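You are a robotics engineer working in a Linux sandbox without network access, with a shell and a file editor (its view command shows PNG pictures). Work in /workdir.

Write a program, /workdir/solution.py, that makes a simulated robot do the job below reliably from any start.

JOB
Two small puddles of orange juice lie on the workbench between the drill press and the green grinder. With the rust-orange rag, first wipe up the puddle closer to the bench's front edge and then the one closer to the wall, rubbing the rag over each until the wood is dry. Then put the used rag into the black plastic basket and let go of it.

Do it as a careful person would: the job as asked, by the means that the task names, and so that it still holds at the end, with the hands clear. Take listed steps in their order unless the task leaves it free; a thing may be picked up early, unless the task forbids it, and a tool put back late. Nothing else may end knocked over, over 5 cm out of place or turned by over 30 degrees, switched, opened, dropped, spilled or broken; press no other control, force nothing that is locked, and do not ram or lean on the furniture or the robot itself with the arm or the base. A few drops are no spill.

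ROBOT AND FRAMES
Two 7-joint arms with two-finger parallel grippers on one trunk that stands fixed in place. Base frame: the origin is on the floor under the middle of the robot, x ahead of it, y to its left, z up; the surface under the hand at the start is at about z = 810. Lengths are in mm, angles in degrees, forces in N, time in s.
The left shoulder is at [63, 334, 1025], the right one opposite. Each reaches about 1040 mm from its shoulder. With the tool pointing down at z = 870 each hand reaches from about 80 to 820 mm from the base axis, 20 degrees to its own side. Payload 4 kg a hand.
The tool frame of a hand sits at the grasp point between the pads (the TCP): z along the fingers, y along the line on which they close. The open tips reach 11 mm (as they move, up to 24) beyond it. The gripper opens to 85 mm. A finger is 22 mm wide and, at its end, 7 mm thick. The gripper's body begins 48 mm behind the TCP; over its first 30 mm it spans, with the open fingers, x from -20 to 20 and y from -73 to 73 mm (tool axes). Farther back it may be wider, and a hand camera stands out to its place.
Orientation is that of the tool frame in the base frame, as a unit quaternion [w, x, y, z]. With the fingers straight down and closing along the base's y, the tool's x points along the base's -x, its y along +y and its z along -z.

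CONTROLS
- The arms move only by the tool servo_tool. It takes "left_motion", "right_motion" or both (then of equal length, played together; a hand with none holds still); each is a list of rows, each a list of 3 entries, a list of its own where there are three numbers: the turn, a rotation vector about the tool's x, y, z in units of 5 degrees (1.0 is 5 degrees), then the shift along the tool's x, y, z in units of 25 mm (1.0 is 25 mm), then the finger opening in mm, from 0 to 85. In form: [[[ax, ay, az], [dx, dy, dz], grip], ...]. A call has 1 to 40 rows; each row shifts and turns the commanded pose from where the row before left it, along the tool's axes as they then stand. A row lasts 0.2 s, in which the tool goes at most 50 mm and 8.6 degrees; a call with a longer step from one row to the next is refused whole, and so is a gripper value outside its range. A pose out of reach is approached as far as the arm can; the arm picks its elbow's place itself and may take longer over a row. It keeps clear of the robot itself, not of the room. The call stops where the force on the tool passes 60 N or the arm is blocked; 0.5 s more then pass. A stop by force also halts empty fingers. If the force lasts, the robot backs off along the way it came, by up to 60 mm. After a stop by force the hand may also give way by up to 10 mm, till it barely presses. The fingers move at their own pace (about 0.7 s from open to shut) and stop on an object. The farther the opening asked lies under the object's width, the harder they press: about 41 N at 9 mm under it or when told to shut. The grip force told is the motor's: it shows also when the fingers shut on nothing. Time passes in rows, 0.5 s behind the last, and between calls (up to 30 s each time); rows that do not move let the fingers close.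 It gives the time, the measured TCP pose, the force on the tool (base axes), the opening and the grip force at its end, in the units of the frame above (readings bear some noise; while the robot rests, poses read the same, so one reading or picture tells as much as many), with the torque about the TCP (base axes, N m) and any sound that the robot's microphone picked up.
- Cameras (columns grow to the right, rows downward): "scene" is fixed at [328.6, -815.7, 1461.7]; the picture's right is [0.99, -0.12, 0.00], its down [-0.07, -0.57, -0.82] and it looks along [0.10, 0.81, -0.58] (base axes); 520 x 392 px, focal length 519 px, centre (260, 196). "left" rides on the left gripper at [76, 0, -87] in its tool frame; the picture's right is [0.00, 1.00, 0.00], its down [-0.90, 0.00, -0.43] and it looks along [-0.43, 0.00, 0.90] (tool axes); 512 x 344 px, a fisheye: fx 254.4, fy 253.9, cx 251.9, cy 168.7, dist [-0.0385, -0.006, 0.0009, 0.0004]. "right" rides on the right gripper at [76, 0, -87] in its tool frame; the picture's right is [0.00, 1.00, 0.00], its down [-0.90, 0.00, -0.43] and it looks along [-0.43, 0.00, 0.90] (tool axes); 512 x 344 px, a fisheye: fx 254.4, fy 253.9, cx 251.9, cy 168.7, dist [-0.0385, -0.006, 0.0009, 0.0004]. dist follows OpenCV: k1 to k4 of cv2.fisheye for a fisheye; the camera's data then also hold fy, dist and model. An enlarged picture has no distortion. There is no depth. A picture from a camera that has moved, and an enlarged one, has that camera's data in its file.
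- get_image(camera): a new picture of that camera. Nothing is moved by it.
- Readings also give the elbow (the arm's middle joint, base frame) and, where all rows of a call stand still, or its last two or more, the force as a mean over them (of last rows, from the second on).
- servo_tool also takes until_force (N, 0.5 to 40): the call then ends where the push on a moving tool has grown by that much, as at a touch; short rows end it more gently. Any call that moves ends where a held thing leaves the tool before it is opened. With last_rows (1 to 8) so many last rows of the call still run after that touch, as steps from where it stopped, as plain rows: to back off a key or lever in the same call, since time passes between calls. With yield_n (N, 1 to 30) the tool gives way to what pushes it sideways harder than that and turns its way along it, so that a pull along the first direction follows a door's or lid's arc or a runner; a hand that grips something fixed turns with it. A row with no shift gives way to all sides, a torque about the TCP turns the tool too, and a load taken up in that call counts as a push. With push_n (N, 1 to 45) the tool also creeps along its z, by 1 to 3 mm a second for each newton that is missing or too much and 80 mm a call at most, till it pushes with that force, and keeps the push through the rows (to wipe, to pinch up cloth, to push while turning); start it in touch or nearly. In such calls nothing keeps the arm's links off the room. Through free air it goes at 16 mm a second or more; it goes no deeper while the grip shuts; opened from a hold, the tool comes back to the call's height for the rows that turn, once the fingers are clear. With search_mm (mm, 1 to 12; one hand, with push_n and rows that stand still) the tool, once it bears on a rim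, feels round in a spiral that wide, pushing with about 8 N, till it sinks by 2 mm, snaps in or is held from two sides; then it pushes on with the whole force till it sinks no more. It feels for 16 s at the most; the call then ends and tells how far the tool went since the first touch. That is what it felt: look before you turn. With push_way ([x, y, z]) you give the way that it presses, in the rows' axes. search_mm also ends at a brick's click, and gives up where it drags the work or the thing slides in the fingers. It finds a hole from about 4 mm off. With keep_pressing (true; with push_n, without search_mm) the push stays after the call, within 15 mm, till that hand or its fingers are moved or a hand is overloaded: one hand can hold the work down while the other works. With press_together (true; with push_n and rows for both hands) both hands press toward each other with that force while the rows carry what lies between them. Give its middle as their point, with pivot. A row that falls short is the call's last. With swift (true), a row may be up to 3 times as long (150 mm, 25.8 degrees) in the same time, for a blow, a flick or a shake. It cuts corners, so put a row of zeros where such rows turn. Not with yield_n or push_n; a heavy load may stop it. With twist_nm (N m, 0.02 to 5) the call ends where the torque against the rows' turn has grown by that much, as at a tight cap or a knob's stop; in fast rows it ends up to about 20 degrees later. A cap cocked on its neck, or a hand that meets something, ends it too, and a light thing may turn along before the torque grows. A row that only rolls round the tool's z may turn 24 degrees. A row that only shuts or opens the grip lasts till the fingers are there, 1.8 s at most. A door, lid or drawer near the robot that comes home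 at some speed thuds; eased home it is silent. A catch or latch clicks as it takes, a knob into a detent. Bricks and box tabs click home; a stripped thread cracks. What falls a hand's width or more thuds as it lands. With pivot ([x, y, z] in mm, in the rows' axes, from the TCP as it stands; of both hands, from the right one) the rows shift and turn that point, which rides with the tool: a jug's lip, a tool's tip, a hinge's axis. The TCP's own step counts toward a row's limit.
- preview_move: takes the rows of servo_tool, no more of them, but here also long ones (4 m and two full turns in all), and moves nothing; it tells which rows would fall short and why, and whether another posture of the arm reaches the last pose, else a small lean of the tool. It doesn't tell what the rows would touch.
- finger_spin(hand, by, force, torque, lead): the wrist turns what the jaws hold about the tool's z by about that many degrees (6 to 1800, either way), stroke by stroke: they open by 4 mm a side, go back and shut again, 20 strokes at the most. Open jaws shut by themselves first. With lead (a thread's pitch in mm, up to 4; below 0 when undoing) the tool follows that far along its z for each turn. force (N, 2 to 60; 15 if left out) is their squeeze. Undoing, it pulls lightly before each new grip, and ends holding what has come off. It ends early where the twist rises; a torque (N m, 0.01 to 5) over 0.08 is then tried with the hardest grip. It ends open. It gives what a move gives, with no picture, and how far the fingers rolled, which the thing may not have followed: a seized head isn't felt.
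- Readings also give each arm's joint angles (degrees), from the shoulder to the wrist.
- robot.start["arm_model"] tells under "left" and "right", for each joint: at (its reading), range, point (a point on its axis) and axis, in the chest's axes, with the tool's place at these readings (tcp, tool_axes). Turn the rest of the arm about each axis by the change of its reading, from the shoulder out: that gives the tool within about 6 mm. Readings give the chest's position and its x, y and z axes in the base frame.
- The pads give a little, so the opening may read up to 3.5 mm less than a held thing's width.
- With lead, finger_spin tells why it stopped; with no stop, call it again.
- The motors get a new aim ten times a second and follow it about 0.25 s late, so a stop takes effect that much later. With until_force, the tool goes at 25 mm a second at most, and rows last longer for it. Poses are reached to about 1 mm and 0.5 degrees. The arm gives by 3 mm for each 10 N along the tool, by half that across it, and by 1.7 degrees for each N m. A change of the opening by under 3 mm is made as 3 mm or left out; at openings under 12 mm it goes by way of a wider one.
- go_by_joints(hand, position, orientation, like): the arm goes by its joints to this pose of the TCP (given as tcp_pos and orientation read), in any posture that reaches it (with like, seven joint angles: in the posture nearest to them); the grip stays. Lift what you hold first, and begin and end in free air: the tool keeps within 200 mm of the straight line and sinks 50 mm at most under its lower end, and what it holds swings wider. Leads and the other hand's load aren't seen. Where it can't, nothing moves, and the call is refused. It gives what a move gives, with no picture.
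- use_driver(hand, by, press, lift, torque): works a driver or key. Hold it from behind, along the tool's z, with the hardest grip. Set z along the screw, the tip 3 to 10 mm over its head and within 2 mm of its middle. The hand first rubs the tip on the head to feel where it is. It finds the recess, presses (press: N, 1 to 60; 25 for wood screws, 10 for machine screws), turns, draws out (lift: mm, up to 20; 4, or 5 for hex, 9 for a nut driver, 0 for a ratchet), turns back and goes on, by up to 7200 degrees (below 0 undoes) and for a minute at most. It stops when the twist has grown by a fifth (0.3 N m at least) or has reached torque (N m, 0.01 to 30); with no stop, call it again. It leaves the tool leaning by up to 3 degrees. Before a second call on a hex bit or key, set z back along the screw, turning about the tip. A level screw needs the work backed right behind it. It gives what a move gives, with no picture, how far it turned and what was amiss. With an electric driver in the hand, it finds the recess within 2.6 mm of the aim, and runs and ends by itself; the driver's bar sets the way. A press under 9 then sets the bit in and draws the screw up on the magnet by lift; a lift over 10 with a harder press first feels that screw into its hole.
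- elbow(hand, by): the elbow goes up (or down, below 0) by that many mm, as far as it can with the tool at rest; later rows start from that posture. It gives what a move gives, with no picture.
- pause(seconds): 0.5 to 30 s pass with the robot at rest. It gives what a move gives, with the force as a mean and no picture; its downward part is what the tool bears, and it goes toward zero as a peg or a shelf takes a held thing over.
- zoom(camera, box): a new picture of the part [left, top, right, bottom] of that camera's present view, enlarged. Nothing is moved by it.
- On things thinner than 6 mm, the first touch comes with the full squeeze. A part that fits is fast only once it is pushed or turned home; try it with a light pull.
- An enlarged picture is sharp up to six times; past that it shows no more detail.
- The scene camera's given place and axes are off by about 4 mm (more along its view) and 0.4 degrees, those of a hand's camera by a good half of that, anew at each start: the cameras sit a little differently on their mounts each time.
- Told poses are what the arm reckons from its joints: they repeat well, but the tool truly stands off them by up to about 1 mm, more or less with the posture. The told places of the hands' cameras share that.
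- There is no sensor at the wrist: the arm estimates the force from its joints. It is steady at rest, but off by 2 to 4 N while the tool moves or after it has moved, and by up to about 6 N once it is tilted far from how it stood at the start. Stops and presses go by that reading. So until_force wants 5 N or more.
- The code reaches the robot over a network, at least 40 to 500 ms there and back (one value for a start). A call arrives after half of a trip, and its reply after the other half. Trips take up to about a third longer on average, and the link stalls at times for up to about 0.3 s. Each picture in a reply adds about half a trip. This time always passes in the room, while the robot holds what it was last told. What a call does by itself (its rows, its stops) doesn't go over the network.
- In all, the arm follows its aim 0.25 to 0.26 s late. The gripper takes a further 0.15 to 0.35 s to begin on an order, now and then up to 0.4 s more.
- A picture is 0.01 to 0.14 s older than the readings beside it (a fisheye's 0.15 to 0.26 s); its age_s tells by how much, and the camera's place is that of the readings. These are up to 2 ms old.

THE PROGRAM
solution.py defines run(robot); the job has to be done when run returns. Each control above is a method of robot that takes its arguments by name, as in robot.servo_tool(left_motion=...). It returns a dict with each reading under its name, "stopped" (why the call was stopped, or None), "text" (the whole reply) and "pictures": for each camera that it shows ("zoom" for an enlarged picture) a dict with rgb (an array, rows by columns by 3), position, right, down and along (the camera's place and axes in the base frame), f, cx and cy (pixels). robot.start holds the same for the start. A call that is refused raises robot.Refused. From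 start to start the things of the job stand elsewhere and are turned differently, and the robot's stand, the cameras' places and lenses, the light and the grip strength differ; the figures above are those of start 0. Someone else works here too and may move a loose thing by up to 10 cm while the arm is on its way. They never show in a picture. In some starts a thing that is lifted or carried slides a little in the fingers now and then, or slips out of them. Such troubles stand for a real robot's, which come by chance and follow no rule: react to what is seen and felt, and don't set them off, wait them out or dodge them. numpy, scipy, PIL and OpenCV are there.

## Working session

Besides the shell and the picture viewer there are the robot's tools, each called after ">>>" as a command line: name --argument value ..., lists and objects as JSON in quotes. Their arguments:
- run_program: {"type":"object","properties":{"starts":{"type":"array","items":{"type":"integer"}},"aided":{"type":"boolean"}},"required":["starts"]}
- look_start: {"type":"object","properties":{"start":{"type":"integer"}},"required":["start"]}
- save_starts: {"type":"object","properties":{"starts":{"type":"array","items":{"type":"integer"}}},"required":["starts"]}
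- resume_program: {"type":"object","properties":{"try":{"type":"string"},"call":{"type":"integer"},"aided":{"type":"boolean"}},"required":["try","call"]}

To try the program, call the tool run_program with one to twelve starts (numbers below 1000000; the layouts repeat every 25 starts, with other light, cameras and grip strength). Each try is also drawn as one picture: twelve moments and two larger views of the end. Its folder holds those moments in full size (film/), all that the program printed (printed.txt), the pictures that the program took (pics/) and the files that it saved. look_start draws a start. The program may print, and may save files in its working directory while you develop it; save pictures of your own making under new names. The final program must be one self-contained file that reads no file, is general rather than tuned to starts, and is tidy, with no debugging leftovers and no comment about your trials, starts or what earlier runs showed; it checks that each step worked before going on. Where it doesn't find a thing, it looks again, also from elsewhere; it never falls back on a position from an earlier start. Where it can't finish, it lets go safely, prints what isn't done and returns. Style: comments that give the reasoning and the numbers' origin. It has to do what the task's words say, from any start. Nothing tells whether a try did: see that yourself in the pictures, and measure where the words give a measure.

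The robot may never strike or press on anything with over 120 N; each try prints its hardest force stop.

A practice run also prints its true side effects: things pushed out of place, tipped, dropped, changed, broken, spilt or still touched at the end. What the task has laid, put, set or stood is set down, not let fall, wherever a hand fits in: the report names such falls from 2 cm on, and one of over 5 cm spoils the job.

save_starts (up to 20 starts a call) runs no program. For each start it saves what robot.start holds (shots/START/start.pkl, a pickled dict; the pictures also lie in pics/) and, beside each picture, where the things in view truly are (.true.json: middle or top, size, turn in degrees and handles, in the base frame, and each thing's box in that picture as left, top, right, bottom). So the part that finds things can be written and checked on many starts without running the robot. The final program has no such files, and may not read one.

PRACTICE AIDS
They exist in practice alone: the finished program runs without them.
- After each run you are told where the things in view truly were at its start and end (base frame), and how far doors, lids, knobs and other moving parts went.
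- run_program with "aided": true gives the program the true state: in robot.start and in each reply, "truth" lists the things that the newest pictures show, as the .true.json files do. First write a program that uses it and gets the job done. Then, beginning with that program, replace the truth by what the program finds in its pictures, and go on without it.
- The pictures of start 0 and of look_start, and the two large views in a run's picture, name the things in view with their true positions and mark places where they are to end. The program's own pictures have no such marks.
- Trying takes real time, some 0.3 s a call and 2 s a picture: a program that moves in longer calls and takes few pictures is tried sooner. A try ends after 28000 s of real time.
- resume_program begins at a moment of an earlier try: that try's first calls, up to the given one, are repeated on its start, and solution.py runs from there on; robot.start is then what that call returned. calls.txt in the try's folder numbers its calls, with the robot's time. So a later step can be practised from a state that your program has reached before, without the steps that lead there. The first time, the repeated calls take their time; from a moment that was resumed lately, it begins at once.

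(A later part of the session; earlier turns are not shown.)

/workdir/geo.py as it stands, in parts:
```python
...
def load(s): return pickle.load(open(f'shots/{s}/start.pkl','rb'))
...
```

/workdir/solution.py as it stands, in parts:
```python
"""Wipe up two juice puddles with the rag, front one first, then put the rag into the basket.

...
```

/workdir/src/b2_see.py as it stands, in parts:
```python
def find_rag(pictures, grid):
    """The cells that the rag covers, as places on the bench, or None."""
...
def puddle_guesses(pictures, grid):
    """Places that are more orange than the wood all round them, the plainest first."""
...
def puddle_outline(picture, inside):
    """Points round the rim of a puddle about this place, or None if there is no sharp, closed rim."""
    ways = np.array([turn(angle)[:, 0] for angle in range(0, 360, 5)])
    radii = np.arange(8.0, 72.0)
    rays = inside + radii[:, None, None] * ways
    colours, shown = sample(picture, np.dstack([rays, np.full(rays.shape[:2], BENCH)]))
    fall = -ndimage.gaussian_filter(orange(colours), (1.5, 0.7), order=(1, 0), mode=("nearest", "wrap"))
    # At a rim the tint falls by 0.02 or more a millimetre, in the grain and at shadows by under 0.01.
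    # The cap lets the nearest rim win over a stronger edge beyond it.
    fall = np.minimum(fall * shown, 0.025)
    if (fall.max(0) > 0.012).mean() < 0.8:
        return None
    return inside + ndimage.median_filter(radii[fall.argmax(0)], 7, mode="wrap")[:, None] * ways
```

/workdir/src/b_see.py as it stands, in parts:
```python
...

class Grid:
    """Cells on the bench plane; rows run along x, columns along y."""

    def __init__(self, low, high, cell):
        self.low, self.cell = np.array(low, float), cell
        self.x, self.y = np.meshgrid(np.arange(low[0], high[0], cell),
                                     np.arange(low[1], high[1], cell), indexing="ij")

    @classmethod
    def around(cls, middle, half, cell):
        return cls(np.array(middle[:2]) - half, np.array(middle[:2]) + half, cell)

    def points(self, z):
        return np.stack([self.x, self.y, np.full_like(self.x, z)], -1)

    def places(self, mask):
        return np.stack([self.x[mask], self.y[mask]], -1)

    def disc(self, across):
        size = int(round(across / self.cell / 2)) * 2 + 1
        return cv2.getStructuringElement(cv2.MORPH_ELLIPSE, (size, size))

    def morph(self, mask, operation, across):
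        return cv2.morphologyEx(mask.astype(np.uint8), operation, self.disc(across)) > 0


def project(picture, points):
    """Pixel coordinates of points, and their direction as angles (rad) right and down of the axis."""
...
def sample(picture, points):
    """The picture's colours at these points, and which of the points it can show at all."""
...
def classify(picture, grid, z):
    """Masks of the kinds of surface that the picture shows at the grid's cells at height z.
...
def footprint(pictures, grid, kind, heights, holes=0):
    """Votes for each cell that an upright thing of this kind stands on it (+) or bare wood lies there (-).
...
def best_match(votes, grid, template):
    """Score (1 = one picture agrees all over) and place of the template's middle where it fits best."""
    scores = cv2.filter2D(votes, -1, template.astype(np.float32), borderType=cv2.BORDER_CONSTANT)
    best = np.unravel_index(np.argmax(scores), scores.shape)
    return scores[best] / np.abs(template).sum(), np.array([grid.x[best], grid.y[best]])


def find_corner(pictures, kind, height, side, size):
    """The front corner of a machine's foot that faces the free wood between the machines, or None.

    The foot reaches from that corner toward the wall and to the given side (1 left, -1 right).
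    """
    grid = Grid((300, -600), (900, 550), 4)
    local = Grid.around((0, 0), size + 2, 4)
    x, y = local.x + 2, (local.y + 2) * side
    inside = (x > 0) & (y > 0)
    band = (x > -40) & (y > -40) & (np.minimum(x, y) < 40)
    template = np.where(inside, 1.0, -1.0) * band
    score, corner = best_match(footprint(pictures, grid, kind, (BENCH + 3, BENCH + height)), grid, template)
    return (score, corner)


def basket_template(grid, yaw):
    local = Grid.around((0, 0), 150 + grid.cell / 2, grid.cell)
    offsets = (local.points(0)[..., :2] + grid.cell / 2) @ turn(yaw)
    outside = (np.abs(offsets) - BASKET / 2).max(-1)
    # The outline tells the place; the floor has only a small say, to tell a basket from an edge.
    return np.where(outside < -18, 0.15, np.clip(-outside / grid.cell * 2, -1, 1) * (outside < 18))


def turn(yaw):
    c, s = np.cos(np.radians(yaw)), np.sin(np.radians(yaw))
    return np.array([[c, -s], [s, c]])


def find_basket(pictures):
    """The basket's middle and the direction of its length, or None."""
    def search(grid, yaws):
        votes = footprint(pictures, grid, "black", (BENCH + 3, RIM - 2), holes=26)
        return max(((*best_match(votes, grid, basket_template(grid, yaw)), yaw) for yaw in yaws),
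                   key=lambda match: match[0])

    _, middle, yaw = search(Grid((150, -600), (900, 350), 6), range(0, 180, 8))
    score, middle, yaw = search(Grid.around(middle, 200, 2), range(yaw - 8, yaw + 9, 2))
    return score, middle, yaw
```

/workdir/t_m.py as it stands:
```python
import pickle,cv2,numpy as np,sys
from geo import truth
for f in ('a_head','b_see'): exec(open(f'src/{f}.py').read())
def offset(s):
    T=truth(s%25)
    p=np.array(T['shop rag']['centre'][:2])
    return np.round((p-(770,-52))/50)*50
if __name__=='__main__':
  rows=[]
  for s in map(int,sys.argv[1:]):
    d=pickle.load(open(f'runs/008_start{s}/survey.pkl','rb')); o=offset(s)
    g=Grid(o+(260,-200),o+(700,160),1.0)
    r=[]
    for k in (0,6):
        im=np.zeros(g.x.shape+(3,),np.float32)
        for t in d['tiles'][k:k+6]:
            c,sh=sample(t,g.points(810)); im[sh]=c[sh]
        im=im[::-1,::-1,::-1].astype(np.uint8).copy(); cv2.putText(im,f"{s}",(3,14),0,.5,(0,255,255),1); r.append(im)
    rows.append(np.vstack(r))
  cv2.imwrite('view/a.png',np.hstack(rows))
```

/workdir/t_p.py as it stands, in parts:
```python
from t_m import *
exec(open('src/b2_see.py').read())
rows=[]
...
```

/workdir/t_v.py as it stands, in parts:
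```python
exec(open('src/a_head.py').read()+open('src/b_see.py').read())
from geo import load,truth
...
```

```bash
cd /workdir; cat > t_g.py <<'E'
from t_m import *
from geo import load
import time
def ring(radius, ys, angles=range(0, 360, 30)):
    return [(radius*np.cos(a), y, 970+radius*np.sin(a)) for a in np.radians(angles) for y in ys]
def find_grinder(pictures):
    green = ring(58,(-95,-160,-225))+ring(84,(-5,-45),range(-60,110,15))+[(x, y, z) for x in (-65,0,65) for y in (-95,-160,-225) for z in (820,870)]
    bare = ring(66,(-10,))+ring(35,(-10,))+[(-100,y,810) for y in (-95,-160,-225)]+ring(110,(10,),range(-60,110,15))
    grid = Grid((300, -550), (800, 50), 8)
    tot=0
    for picture in pictures:
        for points,w in ((green,1),(bare,-0.5)):
            tot=tot+w*np.mean([classify(picture,Grid(grid.low+(x,y),grid.low+(x,y)+np.array(grid.x.shape)*8-1,8),z)['green'] for x,y,z in points],0)
    tot=ndimage.gaussian_filter(tot,0.7)
    b=np.unravel_index(tot.argmax(),tot.shape)
    return tot.max(),np.array([grid.x[b],grid.y[b]]),tot
ims=[]
for s in (17,12,7,22,6,18,14,24,0,2):
    d=pickle.load(open(f'runs/008_start{s}/survey.pkl','rb')); o=offset(s); V=d['views']
    P=[dict(p,camera=c) for c,p in load(s)['pictures'].items()]
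    t=time.time(); r=[find_grinder(v) for v in (V,V[:2],V[1:2],P,P+V)]
    print(s,[(round(float(a),2),(b-o).tolist()) for a,b,_ in r],round(time.time()-t,1))
    ims.append(np.vstack([np.clip(m/m.max(),0,1)*255 for _,_,m in r]))
    if s in (17,22,2):
        g=[]
        for v in V[:2]:
            red,gr,bl=np.moveaxis(v['rgb']+4.,-1,0); g.append(((np.log(red/gr)<-.13)&(gr>bl)&(gr>25)&(gr<250))*255)
        cv2.imwrite(f'view/g{s}.png',np.hstack(g).astype(np.uint8))
cv2.imwrite('view/a.png',np.vstack([cv2.resize(np.hstack(ims),(1024,430)).astype(np.uint8)]+[cv2.imread(f'view/g{s}.png',0) for s in (17,22,2)]))
E
python3 t_g.py
```

```text
17 [(0.83, [666.0, -552.0]), (0.83, [666.0, -552.0]), (0.56, [666.0, -528.0]), (0.57, [474.0, -304.0]), (1.39, [474.0, -304.0])] 0.6
12 [(0.84, [578.0, -430.0]), (0.84, [578.0, -430.0]), (0.53, [650.0, -502.0]), (0.49, [554.0, -446.0]), (1.26, [554.0, -446.0])] 0.6
7 [(0.98, [488.0, -310.0]), (0.87, [528.0, -366.0]), (0.55, [664.0, -518.0]), (0.45, [504.0, -166.0]), (1.38, [488.0, -310.0])] 0.6
22 [(0.92, [490.0, -306.0]), (0.88, [658.0, -554.0]), (0.59, [666.0, -538.0]), (0.66, [490.0, -306.0]), (1.58, [490.0, -306.0])] 0.6
6 [(0.84, [484.0, -312.0]), (0.82, [796.0, -592.0]), (0.54, [660.0, -520.0]), (0.88, [484.0, -304.0]), (1.71, [484.0, -312.0])] 0.6
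18 [(0.98, [484.0, -306.0]), (0.77, [588.0, -450.0]), (0.5, [748.0, -578.0]), (0.86, [484.0, -298.0]), (1.81, [484.0, -298.0])] 0.6
14 [(1.06, [488.0, -306.0]), (0.87, [528.0, -362.0]), (0.55, [656.0, -530.0]), (0.76, [472.0, -306.0]), (1.79, [488.0, -306.0])] 0.6
24 [(0.95, [516.0, -318.0]), (0.83, [644.0, -526.0]), (0.54, [660.0, -518.0]), (0.88, [500.0, -310.0]), (1.79, [500.0, -310.0])] 0.6
0 [(1.06, [492.0, -302.0]), (0.86, [572.0, -438.0]), (0.56, [724.0, -550.0]), (0.84, [492.0, -302.0]), (1.9, [492.0, -302.0])] 0.6
2 [(0.94, [536.0, -368.0]), (0.94, [536.0, -368.0]), (0.57, [688.0, -544.0]), (0.36, [440.0, -192.0]), (1.21, [536.0, -368.0])] 0.6
```

View /workdir/view/a.png

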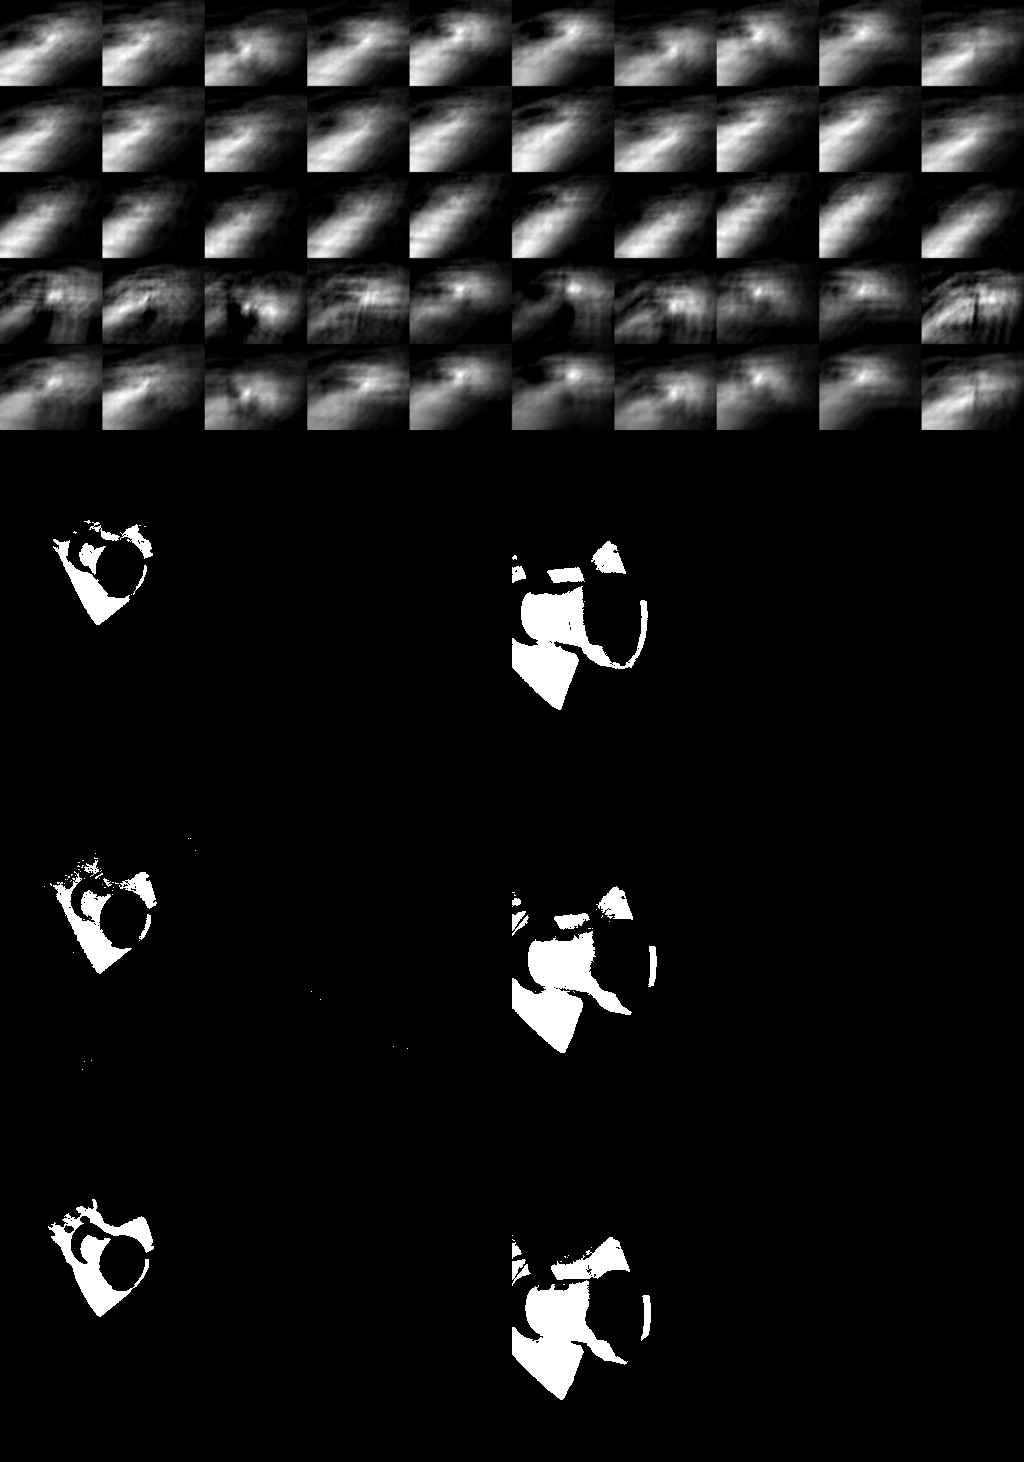

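```bash
cd /workdir; cat > t_g.py <<'E'
from t_m import *
from geo import load
def tip(p,z):
    grid = Grid((300, -550), (800, 50), 2)
    pl=grid.places(grid.morph(classify(p,grid,z)['green'],cv2.MORPH_OPEN,4))
    if not len(pl): return np.zeros(2)
    return pl[pl[:,1]>pl[:,1].max()-10].mean(0)
for s in (17,12,7,22,6,18,14,24,0,2):
    d=pickle.load(open(f'runs/008_start{s}/survey.pkl','rb')); o=offset(s); V=d['views']
    print(s,[(tip(v,z)-o).round().astype(int).tolist() for z in (890,910) for v in V[:2]],(tip(V[2],1050)-o).round())
E
python3 t_g.py
```

```text
17 [[443, -262], [539, -317], [426, -225], [521, -303]] [ 465. -291.]
12 [[385, -243], [538, -308], [374, -207], [520, -295]] [ 531. -315.]
7 [[411, -242], [538, -313], [398, -206], [520, -300]] [ 494. -295.]
22 [[434, -268], [534, -309], [416, -232], [516, -297]] [ 504. -303.]
6 [[398, -278], [537, -315], [388, -240], [519, -301]] [ 489. -298.]
18 [[436, -263], [535, -311], [421, -226], [515, -297]] [ 505. -295.]
14 [[420, -251], [535, -309], [404, -213], [517, -295]] [ 496. -296.]
24 [[450, -244], [536, -313], [432, -208], [517, -299]] [ 518. -297.]
0 [[431, -248], [530, -308], [413, -214], [511, -294]] [ 509. -298.]
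2 [[422, -257], [539, -311], [405, -221], [521, -297]] [ 499. -305.]
```

```bash
cd /workdir; cat > src/a_head.py <<'E'
"""Wipe up two juice puddles with the rag, the front one first, then put the rag into the basket.

The right hand does the work. The left hand only carries a camera, because the held rag fills
the right camera's view. Lengths are in mm, angles in degrees, forces in N, places in the base
frame. Sizes of things were measured in pictures; where things stand is found anew on each run.
"""
import itertools

import cv2
import numpy as np
from scipy import ndimage
from scipy.spatial.transform import Rotation

BENCH = 810.0                       # height of the bench top, as the job gives it
BASKET = np.array([200.0, 140.0])   # outer length and width of the basket
RIM = BENCH + 90.0                  # height of its rim
CARRY = RIM + 140.0                 # the rag hangs up to 115 mm under the TCP and has to clear the rim
RUB = BENCH + 27.0                  # shut fingertips reach 24 mm past the TCP, the cloth adds 3

# Obstacles are boxes [x0, x1, y0, y1, z0, z1], with x and y counted from the thing's own landmark.
DRILL_PRESS = np.array([            # from the front right corner of its foot
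    [-10, 325, 0, 200, BENCH, BENCH + 35],            # foot
    [5, 195, 8, 190, BENCH + 185, BENCH + 240],       # table and the work on it
    [195, 325, 30, 170, BENCH, BENCH + 700],          # column
    [12, 325, -42, 200, BENCH + 420, BENCH + 800],    # head and feed levers
    [-130, 30, 30, 170, BENCH + 440, BENCH + 540],    # open chuck guard
    [415, 500, -800, 400, BENCH, BENCH + 800]])       # the wall and the plug behind it
GRINDER = np.array([                # from the lower end of its left wheel guard
    [-108, 62, -330, 2, BENCH, BENCH + 250],          # motor and wheels
    [-135, -108, -190, -135, BENCH, BENCH + 70]])     # switch
BASKET_WALLS = np.array([           # from its middle, x along its length
    [-100, -97, -70, 70, BENCH, RIM], [97, 100, -70, 70, BENCH, RIM],
    [-100, 100, -70, -67, BENCH, RIM], [-100, 100, 67, 70, BENCH, RIM]])


class Unfinished(Exception):
    """A step could not be done; the text says why."""


class Setback(Exception):
    """Something came between, and the step has to begin again; the text says what."""
E
python3 - <<'E'
s=open('src/b_see.py').read()
a=s.index('def find_corner'); b=s.index('def basket_template')
s=s[:a]+'''def find_drill_press(pictures):
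    """The front right corner of the drill press's steel foot, or None."""
    grid, local = Grid((300, -300), (900, 550), 4), Grid.around((2, 2), 162, 4)
    # The template is the two edges that meet there: 40 mm of steel inside, 40 mm of wood outside.
    depth = np.minimum(local.x, local.y)
    template = np.where(depth > 0, 1.0, -1.0) * (np.abs(depth) < 40)
    score, corner = best_match(footprint(pictures, grid, "steel", (BENCH + 3, BENCH + 30)), grid, template)
    return corner if score > 0.9 else None


def find_grinder(picture):
    """The lower end of the grinder's left wheel guard, 100 mm over the bench, or None.

    Seen from above the free wood, it is the green that reaches farthest to the left.
    """
    grid = Grid((300, -550), (900, 50), 2)
    green = grid.places(grid.morph(classify(picture, grid, BENCH + 100)["green"], cv2.MORPH_OPEN, 4))
    if len(green) * grid.cell ** 2 < 5000:
        return None
    return green[green[:, 1] > green[:, 1].max() - 10].mean(0)


'''+s[b:]
a=s.index('def turn'); b=s.index('def find_basket')
t=s[a:b]; s=s[:a]+s[b:]
s=s.replace('class Grid:',t+'class Grid:')
s=s.replace("    return score, middle, yaw\n","    return (middle, yaw) if score > 0.6 else None\n")
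open('src/b_see.py','w').write(s)
s=open('src/b2_see.py').read()
s=s.replace('''    if (fall.max(0) > 0.012).mean() < 0.8:
        return None
    return inside + ndimage.median_filter(radii[fall.argmax(0)], 7, mode="wrap")[:, None] * ways
''','''    rim = radii[fall.argmax(0)]
    smooth = ndimage.median_filter(rim, 7, mode="wrap")
    if ((fall.max(0) > 0.012) & (np.abs(rim - smooth) < 4)).mean() < 0.75:
        return None
    # The tint begins to fall about 4 mm inside the rim.
    return inside + (smooth[:, None] + 4) * ways
''')
s+='''

def rim_lines(picture, grid):
    """How clearly a thin dark line runs through each cell, and which cells the picture shows well.

    A film of juice has nearly the wood's colour, but its rim is a sharp line, 1 to 2 mm wide and
    a few percent darker, whereas the grain is blurred. The unit is the picture's own noise.
    """
    colours, shown = sample(picture, grid.points(BENCH))
    shown &= grid.morph(classify(picture, grid, BENCH)["wood"], cv2.MORPH_ERODE, 10)
    light = np.log(colours + 6).mean(-1)
    local = Grid.around((grid.cell / 2,) * 2, 9, grid.cell)
    lines = np.full(light.shape, -np.inf)
    for angle in range(0, 180, 15):
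        along, across = np.moveaxis(local.points(0)[..., :2] @ turn(angle), -1, 0)
        strips = [np.exp(-(along / 3) ** 2 / 2 - ((across - side) / 0.7) ** 2 / 2) for side in (-2.5, 0, 2.5)]
        one, middle, other = (cv2.filter2D(light, -1, strip / strip.sum()) for strip in strips)
        lines = np.maximum(lines, np.minimum(one, other) - middle)
    return lines, shown
'''
open('src/b2_see.py','w').write(s)
E
cat > src/c_move.py <<'E'


# ------------------------------------------------------------------ poses and motion
# A pose is [x, y, z, yaw, lean_x, lean_y]: the TCP, the way the camera's side of the hand faces,
# and how far the fingers lean from straight down toward +x and +y. Blending two such poses keeps
# the wrist's roll continuous, so it never takes the short way through its stop.

SHOULDER = np.array([57.0, -334.0, 1025.0])   # the right one
REACH = 700.0                                 # of the wrist from there; the straight arm gives 725
YAWS = range(-105, 151, 15)                   # those that keep the right wrist off its stops


def rotation(poses):
    poses = np.asarray(poses, float)
    zero = np.zeros_like(poses[..., 0])
    lean = Rotation.from_rotvec(np.stack([poses[..., 5], -poses[..., 4], zero], -1), degrees=True)
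    yaw = Rotation.from_rotvec(np.stack([zero, zero, poses[..., 3]], -1), degrees=True)
    return lean * yaw * Rotation.from_euler("x", 180, degrees=True)


def placed(point, place, yaw, lean):
    """The pose that puts a point of the tool frame at this place."""
    pose = np.array([*place, yaw, *lean], float)
    pose[:3] -= rotation(pose).apply(point)
    return pose


def raised(pose, z):
    return np.array([pose[0], pose[1], z, *pose[3:]])


def heading(angle):
    return turn(angle)[:, 0]


def stretch(poses):
    """How far the right wrist, 310 mm behind the TCP, is from its shoulder."""
    return np.linalg.norm(poses[..., :3] - rotation(poses).apply([0, 0, 310]) - SHOULDER, axis=-1)


def within_reach(pose):
    """The pose, its fingers leant away from the shoulder by as much as the arm's length asks."""
    pose = np.array(pose, float)
    outward = (pose - np.pad(SHOULDER, (0, 3)))[:2]
    while stretch(pose) > REACH and np.hypot(*pose[4:]) < 65:
        pose[4:] += 2 * outward / np.linalg.norm(outward)
    return pose


def hand_spheres(opening):
    """Spheres [x, y, z, radius] in the tool frame that hold the hand and the wrist."""
    half = opening / 2
    pairs = np.array([[0, half + 4, 12, 13],                                        # fingertip
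                      [0, half + 22, -28, 13], [0, 37 + 0.55 * half, -47, 13],      # its links
                      [0, 51 + 0.25 * half, -68, 14],
                      [78, 12, -94, 21], [60, 26, -137, 26], [-44, 15, -92, 20]])   # camera, fittings
    trunk = [[0, 0, -78, 32]] + [[0, 0, z, 45] for z in range(-130, -300, -40)] + [[0, 0, -320, 58]]
    return np.vstack([np.stack([pairs, pairs * [1, -1, 1, 1]], 1).reshape(-1, 4), trunk])


def clearance(poses, spheres, obstacles):
    """For each pose, the least gap between the spheres and the obstacles (landmark, yaw, boxes)."""
    centres = poses[:, None, :3] + spheres[:, :3] @ rotation(poses).as_matrix().transpose(0, 2, 1)
    gaps = centres[..., 2] - BENCH
    gaps[:, :2] = np.inf   # the fingertips may touch the bench
    for landmark, yaw, boxes in obstacles:
        local = np.dstack([(centres[..., :2] - landmark) @ turn(yaw), centres[..., 2]])
        for box in boxes:
            gaps = np.minimum(gaps, np.linalg.norm(local - np.clip(local, box[::2], box[1::2]), axis=-1))
    return (gaps - spheres[:, 3]).min(1)


class Arm:
    """One arm, moved along straight lines between poses."""

    def __init__(self, robot, side, lowest_yaw):
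        self.robot, self.side, self.lowest_yaw = robot, side, lowest_yaw
        self.reading = robot.start
        self.opening = 85.0

    @property
    def width(self):
        return self.reading[self.side + "_gripper_width"]

    @property
    def pose(self):
        tool = Rotation.from_quat(np.roll(self.reading[self.side + "_orientation"], -1))
        fingers = tool.apply([0, 0, 1])
        tilt = np.degrees(np.arccos(np.clip(-fingers[2], -1, 1)))
        lean = tilt * fingers[:2] / (np.hypot(*fingers[:2]) + 1e-9)
        upright = Rotation.from_rotvec([lean[1], -lean[0], 0], degrees=True).inv() * tool
        x, y, _ = upright.apply([1, 0, 0])
        yaw = (np.degrees(np.arctan2(y, x)) - self.lowest_yaw) % 360 + self.lowest_yaw
        return np.array([*self.reading[self.side + "_tcp_pos"], yaw, *lean])

    @property
    def down(self):
        """Straight down, in the tool's axes."""
        return rotation(self.pose).inv().apply([0, 0, -1]).tolist()

    def rows(self, poses, speed):
        """Rows of 0.2 s through the poses, at this speed (mm/s) and within the 8.6 degrees of a row."""
        rows, here = [], self.pose
        for goal in poses:
            span = goal - here
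            degrees = 8 if np.delete(span, 3).any() else 20   # a pure roll may be 24 degrees a row
            count = int(max(np.linalg.norm(span[:3]) / (0.2 * speed),
                            (abs(span[3]) + np.hypot(*span[4:])) / degrees)) + 1
            for there in np.linspace(here, goal, count + 1)[1:]:
                back = rotation(here).inv()
                rows.append([((back * rotation(there)).as_rotvec(degrees=True) / 5).tolist(),
                             (back.apply(there[:3] - here[:3]) / 25).tolist(), self.opening])
                here = there
        return rows

    def play(self, rows, **options):
        """Runs the rows, 40 a call, and returns why they were stopped, or None."""
        for first in range(0, len(rows), 40):
            self.reading = self.robot.servo_tool(**{self.side + "_motion": rows[first:first + 40]}, **options)
            if self.reading["stopped"]:
                break
        return self.reading["stopped"]

    def move(self, *poses, speed=160, **options):
        return self.play(self.rows(poses, speed), **options)

    def grip(self, opening, **options):
        """Sets the fingers and waits for them."""
        self.opening = opening
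        return self.play([[[0, 0, 0], [0, 0, 0], opening]] * 3, **options)
E
cat > src/d_job.py <<'E'


# ------------------------------------------------------------------ the job

CAMERA = [76, 0, -87]   # a hand's camera in its tool frame
PINCH_OPENING = 65.0    # both fingers land on the rag's 100 mm width and gather a fold between them
RELEASE_OPENING = 30.0  # frees the fold, while the finger links still fit into the basket
PRESS = 8.0             # a light push, yet twice the error of the force reading


class Puddle:
    def __init__(self, outline):
        self.outline = outline
        self.middle = (outline.min(0) + outline.max(0)) / 2
        self.wet = outline    # the places that still need rubbing
        self.yaws = []        # of the hand, in the rubs so far


class Job:
    def __init__(self, robot):
        self.robot = robot
        self.hand, self.eye = Arm(robot, "right", -150), Arm(robot, "left", 160)
        self.drill_press = self.grinder = self.basket = None
        self.puddles = []
        self.holding = False

    # -------------------------------------------------------------- looking

    def snap(self, camera):
        return dict(self.robot.get_image(camera=camera)["pictures"][camera], camera=camera)

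    def look(self):
        """Pictures from the right camera (unless the rag hangs before it), the left and the scene's."""
        return [self.snap(camera) for camera in ("right", "left", "scene")[self.holding:]]

    def close_up(self, view, middle, half=90):
        """An enlarged picture of this square of the bench, or None if the view doesn't hold it."""
        corners = [[*(middle + offset), BENCH] for offset in itertools.product((-half, half), repeat=2)]
        u, v, _, _ = project(view, corners)
        height, width = view["rgb"].shape[:2]
        box = np.clip([u.min(), v.min(), u.max() + 1, v.max() + 1], 0, [width, height] * 2).astype(int)
        if (box[2:] - box[:2]).min() < 24:
            return None
        reply = self.robot.zoom(camera=view["camera"], box=box.tolist())
        return dict(reply["pictures"]["zoom"], camera=view["camera"])

    def lookouts(self):
        """Poses from which the right camera, 420 mm up, overlooks the wood between the machines."""
        return [placed(CAMERA, [*(self.drill_press + offset), BENCH + 420], 180, (17, 0))
                for offset in ((-286, -200), (-230, -260), (-300, -140))]

    def find_puddles(self, pictures):
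        """The two plainest puddles between the machines, the front one first, or None."""
        grid = Grid((self.drill_press[0] - 260, self.grinder[1] - 40), self.drill_press + (440, 40), 4)
        puddles = []
        for guess in puddle_guesses(pictures, grid)[:5]:
            close_ups = filter(None, (self.close_up(view, guess) for view in pictures[:2]))
            outlines = [puddle_outline(close_up, guess) for close_up in close_ups]
            outlines = [outline for outline in outlines if outline is not None]
            if outlines:
                puddles.append(Puddle(np.mean(outlines, axis=0)))
            if len(puddles) == 2:
                return sorted(puddles, key=lambda puddle: puddle.middle[0])
        return None

    def survey(self):
        """Finds the machines, the basket and the puddles, and posts the left camera."""
        pictures = [dict(picture, camera=camera) for camera, picture in self.robot.start["pictures"].items()]
        self.drill_press = find_drill_press(pictures)
        if self.drill_press is None:
            # Back toward the robot is always free, and shows the bench from another angle.
            for arm in (self.eye, self.hand):
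                self.steer(arm, np.array([260, *arm.pose[1:4], 15, 0]))
            self.drill_press = find_drill_press(pictures + self.look())
        if self.drill_press is None:
            raise Unfinished("I can't find the drill press")

        # The left camera watches from before the drill press, out of the right hand's way. It first
        # draws back from the chuck guard, and it rolls the long way round, where its wrist has room.
        post = placed(CAMERA, [*(self.drill_press + (-335, 195)), BENCH + 390], 500, 33 * heading(-45))
        here = self.eye.pose
        back = np.array([min(here[0], post[0]), *here[1:]])
        aside = np.array([*post[:3], 250, 0, 0])
        self.steer(self.eye, back, aside, aside + [0, 0, 0, 250, 0, 0], post, speed=200)

        for lookout in self.lookouts():
            self.steer(self.hand, lookout)
            pictures = self.look()
            corner, self.grinder = find_drill_press(pictures), find_grinder(pictures[0])
            if corner is None or self.grinder is None:
                continue
            self.drill_press, self.basket = corner, find_basket(pictures)
            self.puddles = self.find_puddles(pictures)
            if self.basket and self.puddles:
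                return
        raise Unfinished("I can't find the two machines, the basket and two puddles")

    def basket_moved(self, pictures=None):
        """Finds the basket afresh, and tells whether somebody has moved it."""
        found = find_basket(pictures or self.look()) or find_basket(self.look())
        if found is None:
            raise Setback("the basket is out of sight")
        (middle, yaw), self.basket = self.basket, found
        return np.linalg.norm(found[0] - middle) > 10 or abs((found[1] - yaw + 90) % 180 - 90) > 8

    def rag_places(self, pictures):
        """Where the rag lies, on the bench between the machines or before them, or None."""
        return find_rag(pictures, Grid((self.drill_press[0] - 330, self.grinder[1] - 250),
                                       self.drill_press + (460, 150), 4))

    # -------------------------------------------------------------- moving

    @property
    def obstacles(self):
        return [(self.drill_press, 0, DRILL_PRESS), (self.grinder, 0, GRINDER), (*self.basket, BASKET_WALLS)]

    def off_basket(self, places):
        """For places on the bench: the distance from the basket and the direction away from it."""
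        middle, yaw = self.basket
        local = (places - middle) @ turn(yaw)
        beyond = local - np.clip(local, -BASKET / 2, BASKET / 2)
        distance = np.linalg.norm(beyond, axis=-1)
        away = np.where(distance[..., None] > 0, beyond, local + 1e-6) @ turn(-yaw)
        return distance, away / np.linalg.norm(away, axis=-1, keepdims=True)

    def check_hold(self):
        # The pinched fold reads 3 to 4 mm, empty fingers read 0.
        if self.holding and self.hand.width < 0.7:
            self.holding = False
            raise Setback("the rag slipped out")

    def steer(self, arm, *poses, **options):
        """Moves through the poses, and checks that the arm arrived and the rag is still held."""
        stopped = arm.move(*poses, **options)
        self.check_hold()
        if stopped or np.linalg.norm((arm.pose - poses[-1])[:2]) > 12:
            raise Setback(f"the {arm.side} hand didn't arrive ({stopped or 'out of reach'})")

    def feel_down(self, z):
        """Lowers the hand slowly, to this height or till it touches something; True if it did."""
        touched = self.hand.move(raised(self.hand.pose, z), speed=25, until_force=6)
        self.check_hold()
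        return bool(touched)

    def best_pose(self, poses, costs, opening):
        """The cheapest of the poses that is in reach and free; gaps under 20 mm cost extra."""
        poses = np.array(poses)
        spheres = hand_spheres(opening)
        gaps = clearance(poses, spheres, self.obstacles)
        costs = np.where((gaps > 4) & (stretch(poses) < REACH + 5), costs - 2 * np.minimum(gaps, 20), np.inf)
        if not np.isfinite(costs).any():
            raise Unfinished("the hand can't get there")
        return poses[costs.argmin()]

    def travel(self, goal):
        """Rises, crosses at carrying height, straight or round one corner, and ends at the goal."""
        here = self.hand.pose
        first, last = (within_reach(raised(pose, max(pose[2], CARRY))) for pose in (here, goal))
        spheres = hand_spheres(self.hand.opening)
        if self.holding:
            spheres = np.vstack([spheres, [0, 0, 40, 70]])   # the hanging rag

        def cost(corner):
            way = np.vstack([np.linspace(first, corner, 15), np.linspace(corner, last, 15)])
            gaps = np.minimum(clearance(way, spheres, self.obstacles), 35)
            return np.linalg.norm(np.diff(way[:, :2], axis=0), axis=1).sum() - 10 * gaps.min() - 10 * gaps.mean()

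        halfway = (first + last) / 2
        corners = [within_reach(halfway + [x, y, 0, 0, 0, 0])
                   for x, y in itertools.product(range(-150, 101, 50), range(-150, 151, 50))]
        self.steer(self.hand, first, min(corners, key=cost), last, goal)

    # -------------------------------------------------------------- taking the rag

    def search_rag(self):
        """Looks for the rag from where the hand is, then from the lookouts."""
        for lookout in [None, *self.lookouts()]:
            if lookout is not None:
                self.travel(lookout)
            pictures = self.look()
            rag = self.rag_places(pictures)
            if rag is not None:
                self.basket_moved(pictures)
                return rag
        raise Unfinished("I can't find the rag")

    def pinch_pose(self, rag):
        """A pose with both fingertips on the rag, as near its middle and as upright as can be.

        Taken by the middle, it hangs shortest. The hand leans only about the line on which the
        fingers close, so that both reach the bench.
        """
        middle = rag.mean(0)
        outward = np.degrees(np.arctan2(*(middle - SHOULDER[:2])[::-1]))
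        poses, costs = [], []
        for shift in itertools.product(range(-60, 61, 20), repeat=2):
            # Three quarters of a disc as wide as the fingers stand apart have to be cloth.
            if any(shift) and (np.linalg.norm(rag - middle - shift, axis=1) < 40).sum() * 16 < 0.75 * np.pi * 40 ** 2:
                continue
            for yaw, lean in itertools.product(YAWS, range(-20, 46, 5)):
                poses.append(placed([0, 0, 20], [*(middle + shift), BENCH + 5], yaw, lean * heading(yaw)))
                costs.append(np.hypot(*shift) + abs(lean) + 0.1 * abs(yaw - outward))
        return self.best_pose(poses, np.array(costs), PINCH_OPENING)

    def check_rag_stayed(self, rag, slack):
        now = self.rag_places(self.look())
        if now is None or np.linalg.norm(now.mean(0) - rag.mean(0)) > slack:
            raise Setback("the rag is no longer where I aimed")

    def take_rag(self):
        self.hand.grip(PINCH_OPENING)
        rag = self.search_rag()
        pinch = self.pinch_pose(rag)
        # The hand comes in along its fingers: that shortens the reach and keeps the rag in view.
        hover = placed([0, 0, 160], pinch[:3], pinch[3], pinch[4:])
        self.travel(hover)
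        self.check_rag_stayed(rag, 15)
        self.steer(self.hand, raised(pinch, pinch[2] + 25), speed=100)
        # The hand now hides a part of the rag, which shifts its seen middle a little.
        self.check_rag_stayed(rag, 25)
        if not self.feel_down(pinch[2] - 15):
            raise Setback("the fingers didn't meet the bench")
        self.hand.grip(0, push_n=PRESS, push_way=self.hand.down)
        self.holding = True
        self.steer(self.hand, raised(hover, pinch[2] + 150), speed=100)

    # -------------------------------------------------------------- wiping

    def lanes(self, puddle, yaw, lean):
        """Poses that take the fingertips to and fro over the wet place, and how far they fall short.

        The lanes lie a finger's width apart. Near the basket they bend away from it, till the
        hand is clear and the cloth has 45 mm of room; the rag's free ends wipe the rest.
        """
        local = puddle.wet @ turn(yaw)
        middle = (local.min(0) + local.max(0)) / 2
        half = np.maximum(np.ptp(local, axis=0) / 2 + (2, -10), (30, 12))
        along = np.linspace(-half[0], half[0], 6)
        across = np.linspace(-half[1], half[1], int(np.ceil(2 * half[1] / 22)) + 1)
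        places = (middle + [(a * (-1) ** lane, b) for lane, b in enumerate(across) for a in along]) @ turn(-yaw)
        farthest = places[np.linalg.norm(places - SHOULDER[:2], axis=1).argmax()]
        lean = within_reach([*farthest, RUB + 30, yaw, *lean])[4:]
        under_tips = placed([0, 0, 27], [0, 0, BENCH], yaw, lean)

        shifts = np.arange(0, 121, 5)
        tried = places[:, None] + shifts[:, None] * self.off_basket(places)[1][:, None]
        poses = under_tips + np.pad(tried, ((0, 0), (0, 0), (0, 4)))
        gaps = clearance(poses.reshape(-1, 6), hand_spheres(0), self.obstacles).reshape(tried.shape[:2])
        free = (gaps > 10) & (self.off_basket(tried)[0] > 45)
        chosen = free.argmax(1)
        return poses[np.arange(len(places)), chosen], shifts[chosen].mean() if free.any(1).all() else np.inf

    def plan_rub(self, puddle):
        """The lanes that cover most, with the hand turned across the way it stood in the last rub."""
        toward_basket = -self.off_basket(puddle.middle)[1]
        plans = []
        for yaw, lean in itertools.product(YAWS, (0, 15)):
            if puddle.yaws and abs((yaw - puddle.yaws[-1] + 90) % 180 - 90) < 60:
                continue
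            lanes, short = self.lanes(puddle, yaw, lean * toward_basket)
            plans.append((short + 0.1 * lean + 0.01 * abs(yaw - self.hand.pose[3]), lanes))
        cost, lanes = min(plans, key=lambda plan: plan[0])
        if not np.isfinite(cost):
            raise Unfinished("the hand has no room at the puddle")
        return lanes

    def rub(self, puddle):
        lanes = self.plan_rub(puddle)
        # The rag lands and leaves on the side away from the basket, so that no end lies on the rim.
        distance, away = self.off_basket(puddle.middle)
        landing = lanes[self.off_basket(lanes[:, :2])[0].argmax()].copy()
        landing[:2] += away * np.clip(100 - self.off_basket(landing[:2])[0], 0, 30)
        self.travel(within_reach(raised(landing, CARRY)))
        if self.basket_moved():
            raise Setback("the basket was moved")
        self.steer(self.hand, raised(landing, landing[2] + 30), speed=120)
        if not self.feel_down(landing[2] - 15):
            raise Setback("the rag didn't meet the bench")
        path = [raised(pose, self.hand.pose[2]) for pose in (*lanes, landing)]
        self.steer(self.hand, *path, speed=90, push_n=PRESS, push_way=self.hand.down)
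        puddle.yaws.append(lanes[0, 3])

    def wet_places(self, puddle):
        """Takes the rag out of the left camera's way, and returns where the wood is still wet."""
        here = self.hand.pose
        sight = puddle.middle - self.eye.pose[:2]
        behind = np.degrees(np.arctan2(sight[1], sight[0]))
        poses = [within_reach([*(puddle.middle + 110 * heading(behind + angle)), CARRY, here[3], 0, 0])
                 for angle in range(-60, 61, 15)]
        # Best over bare wood: should the rag slip, it is easily taken from there.
        room = np.minimum(self.off_basket(np.array(poses)[:, :2])[0], 80)
        self.travel(self.best_pose(poses, -0.2 * room, 60))
        picture = self.close_up(self.snap("left"), puddle.middle)
        grid = Grid.around(puddle.middle, 70, 0.5)
        lines, shown = rim_lines(picture, grid)
        return grid.places(shown & (lines > 1))

    def wipe(self, puddle):
        """Rubs lengthwise and crosswise, then again wherever juice still shows."""
        while len(puddle.yaws) < 6:
            self.rub(puddle)
            wet = self.wet_places(puddle)
            if len(puddle.yaws) >= 2:
                if not len(wet):
                    return
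                puddle.wet = wet
        raise Unfinished("the wood still looks wet after six rubs")

    # -------------------------------------------------------------- putting the rag away

    def release_pose(self):
        """A pose deep in the basket, with the rag's long side (the tool's x) along the basket's."""
        middle, yaw = self.basket
        poses, costs = [], []
        for way in range(yaw - 360, yaw + 361, 180):
            if YAWS[0] - 10 <= way <= YAWS[-1] + 10:
                for shift, lean_x, lean_y, lift in itertools.product(
                        (-15, 0, 15), (0, 8, 16), (-16, -8, 0), range(0, 31, 5)):
                    # At the lowest, the fingertips leave 20 mm for the cloth under them.
                    tips = [*(middle + shift * heading(yaw)), BENCH + 20 + lift]
                    poses.append(placed([0, 0, 24], tips, way, (lean_x, lean_y)))
                    costs.append(abs(shift) + np.hypot(lean_x, lean_y) + lift + 0.02 * abs(way - self.hand.pose[3]))
        return self.best_pose(poses, np.array(costs), RELEASE_OPENING)

    def put_away(self):
        release = self.release_pose()
        self.travel(within_reach(raised(release, CARRY)))
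        if self.basket_moved():
            raise Setback("the basket was moved")
        release = self.release_pose()
        # Halfway down, a sweep along the basket draws in an end that has landed on the rim.
        halfway = raised(release, RIM + 35)
        self.steer(self.hand, raised(release, CARRY), halfway, speed=80)
        if self.basket_moved():
            raise Setback("the basket was moved")
        self.steer(self.hand, raised(release, release[2] + 20), speed=50)
        self.feel_down(release[2])
        self.holding = False
        self.hand.grip(RELEASE_OPENING)
        self.steer(self.hand, raised(release, RIM + 35), speed=60)
        self.hand.opening = 85
        self.steer(self.hand, within_reach(raised(release, CARRY + 40)))

        # Seen from above, all of the rag has to show inside the rim.
        pictures = self.look()
        self.basket_moved(pictures)
        middle, yaw = self.basket
        grid = Grid.around(middle, 160, 2)
        rag = grid.places(grid.morph(classify(pictures[0], grid, RIM)["rag"], cv2.MORPH_OPEN, 6))
        inside = (np.abs((rag - middle) @ turn(yaw)) < BASKET / 2).all(1)
        if inside.sum() * grid.cell ** 2 < 1500 or (~inside).sum() * grid.cell ** 2 > 100:
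            raise Setback("the rag isn't wholly in the basket")

    # -------------------------------------------------------------- steps and setbacks

    def rise(self):
        """Lifts the right hand off whatever it was at."""
        here = self.hand.pose
        if here[2] < CARRY - 60:
            self.hand.move(within_reach(raised(here, CARRY - 50)), speed=100)

    def attempt(self, step, needs_rag):
        """Does a step, beginning it again after each setback, eight times at the most."""
        for _ in range(8):
            try:
                self.check_hold()
                if needs_rag and not self.holding:
                    self.take_rag()
                return step()
            except Setback as setback:
                last = setback
                print("Again:", setback)
                self.rise()
        raise Unfinished(last)

    def let_go(self):
        """Lays a held rag down under the hand, and leaves the hand clear."""
        if self.holding:
            self.holding = False
            self.feel_down(RUB)
            self.hand.grip(RELEASE_OPENING)
        self.rise()


def run(robot):
    job = Job(robot)
    steps = [("find the things", job.survey, False),
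             ("wipe up the front puddle", lambda: job.wipe(job.puddles[0]), True),
             ("wipe up the puddle near the wall", lambda: job.wipe(job.puddles[1]), True),
             ("put the rag into the basket", job.put_away, True)]
    for number, (_, step, needs_rag) in enumerate(steps):
        try:
            job.attempt(step, needs_rag)
        except (Unfinished, robot.Refused) as reason:
            print(f"Stopped: {reason}. Not done: " + "; ".join(name for name, _, _ in steps[number:]) + ".")
            job.let_go()
            return
    print("Both puddles are wiped up and the rag is in the basket.")
E
cat > src/z_dev.py <<'E'


# ---- development tail
import pickle as _pk
_kept = []
def _wrap(cls, name, show):
    f = getattr(cls, name)
    def g(self, *a, **k):
        r = f(self, *a, **k)
        t = show(self, a, r)
        if t: print(f"{max(self.hand.reading['clock'], self.eye.reading['clock']):.0f}s {name}: {t}")
        return r
    setattr(cls, name, g)
_r = lambda v: np.round(np.asarray(v, float)).astype(int).tolist()
_wrap(Job, 'survey', lambda s, a, r: f"d{_r(s.drill_press)} g{_r(s.grinder)} b{_r(s.basket[0])} {s.basket[1]} p{[_r(p.middle) for p in s.puddles]} L{_r(s.eye.reading['left_joint angles'])}")
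_wrap(Job, 'take_rag', lambda s, a, r: f"{_r(s.hand.pose)} w{s.hand.width} f{s.hand.reading['right_gripper_force']}")
_wrap(Job, 'feel_down', lambda s, a, r: f"{r} {_r(s.hand.pose)}")
_wrap(Job, 'rub', lambda s, a, r: f"z{s.hand.pose[2]} w{s.hand.width} f{s.hand.reading['right_gripper_force']}")
_wrap(Job, 'wet_places', lambda s, a, r: f"{len(r)}")
_wrap(Job, 'basket_moved', lambda s, a, r: r and f"{_r(s.basket[0])} {s.basket[1]}")
E
cat > build.sh <<'E'
cat src/a_head.py src/b_see.py src/b2_see.py src/c_move.py src/d_job.py > final.py
if [ "$1" = final ]; then cp final.py solution.py; else cat final.py src/z_dev.py $1 > solution.py; fi
python3 -m py_compile solution.py
E
sh build.sh; cat runs/004_start22/calls.txt | head -30; sed -n 1,12p src/b_see.py
```

```text
1 2.2 s servo_tool
2 4.3 s servo_tool
3 4.3 s get_image
4 4.5 s zoom
5 7.4 s servo_tool
6 8.6 s servo_tool
7 8.6 s get_image
8 8.8 s zoom
9 18.0 s servo_tool
10 18.1 s get_image
11 18.2 s zoom
12 18.3 s get_image
13 19.9 s servo_tool
14 20.0 s get_image
15 20.1 s zoom
16 22.2 s servo_tool
17 22.3 s get_image
18 22.4 s zoom
19 22.5 s get_image
20 22.6 s zoom
21 22.8 s get_image

# ------------------------------------------------------------------ pictures

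def turn(yaw):
    c, s = np.cos(np.radians(yaw)), np.sin(np.radians(yaw))
    return np.array([[c, -s], [s, c]])


class Grid:
    """Cells on the bench plane; rows run along x, columns along y."""

    def __init__(self, low, high, cell):
```

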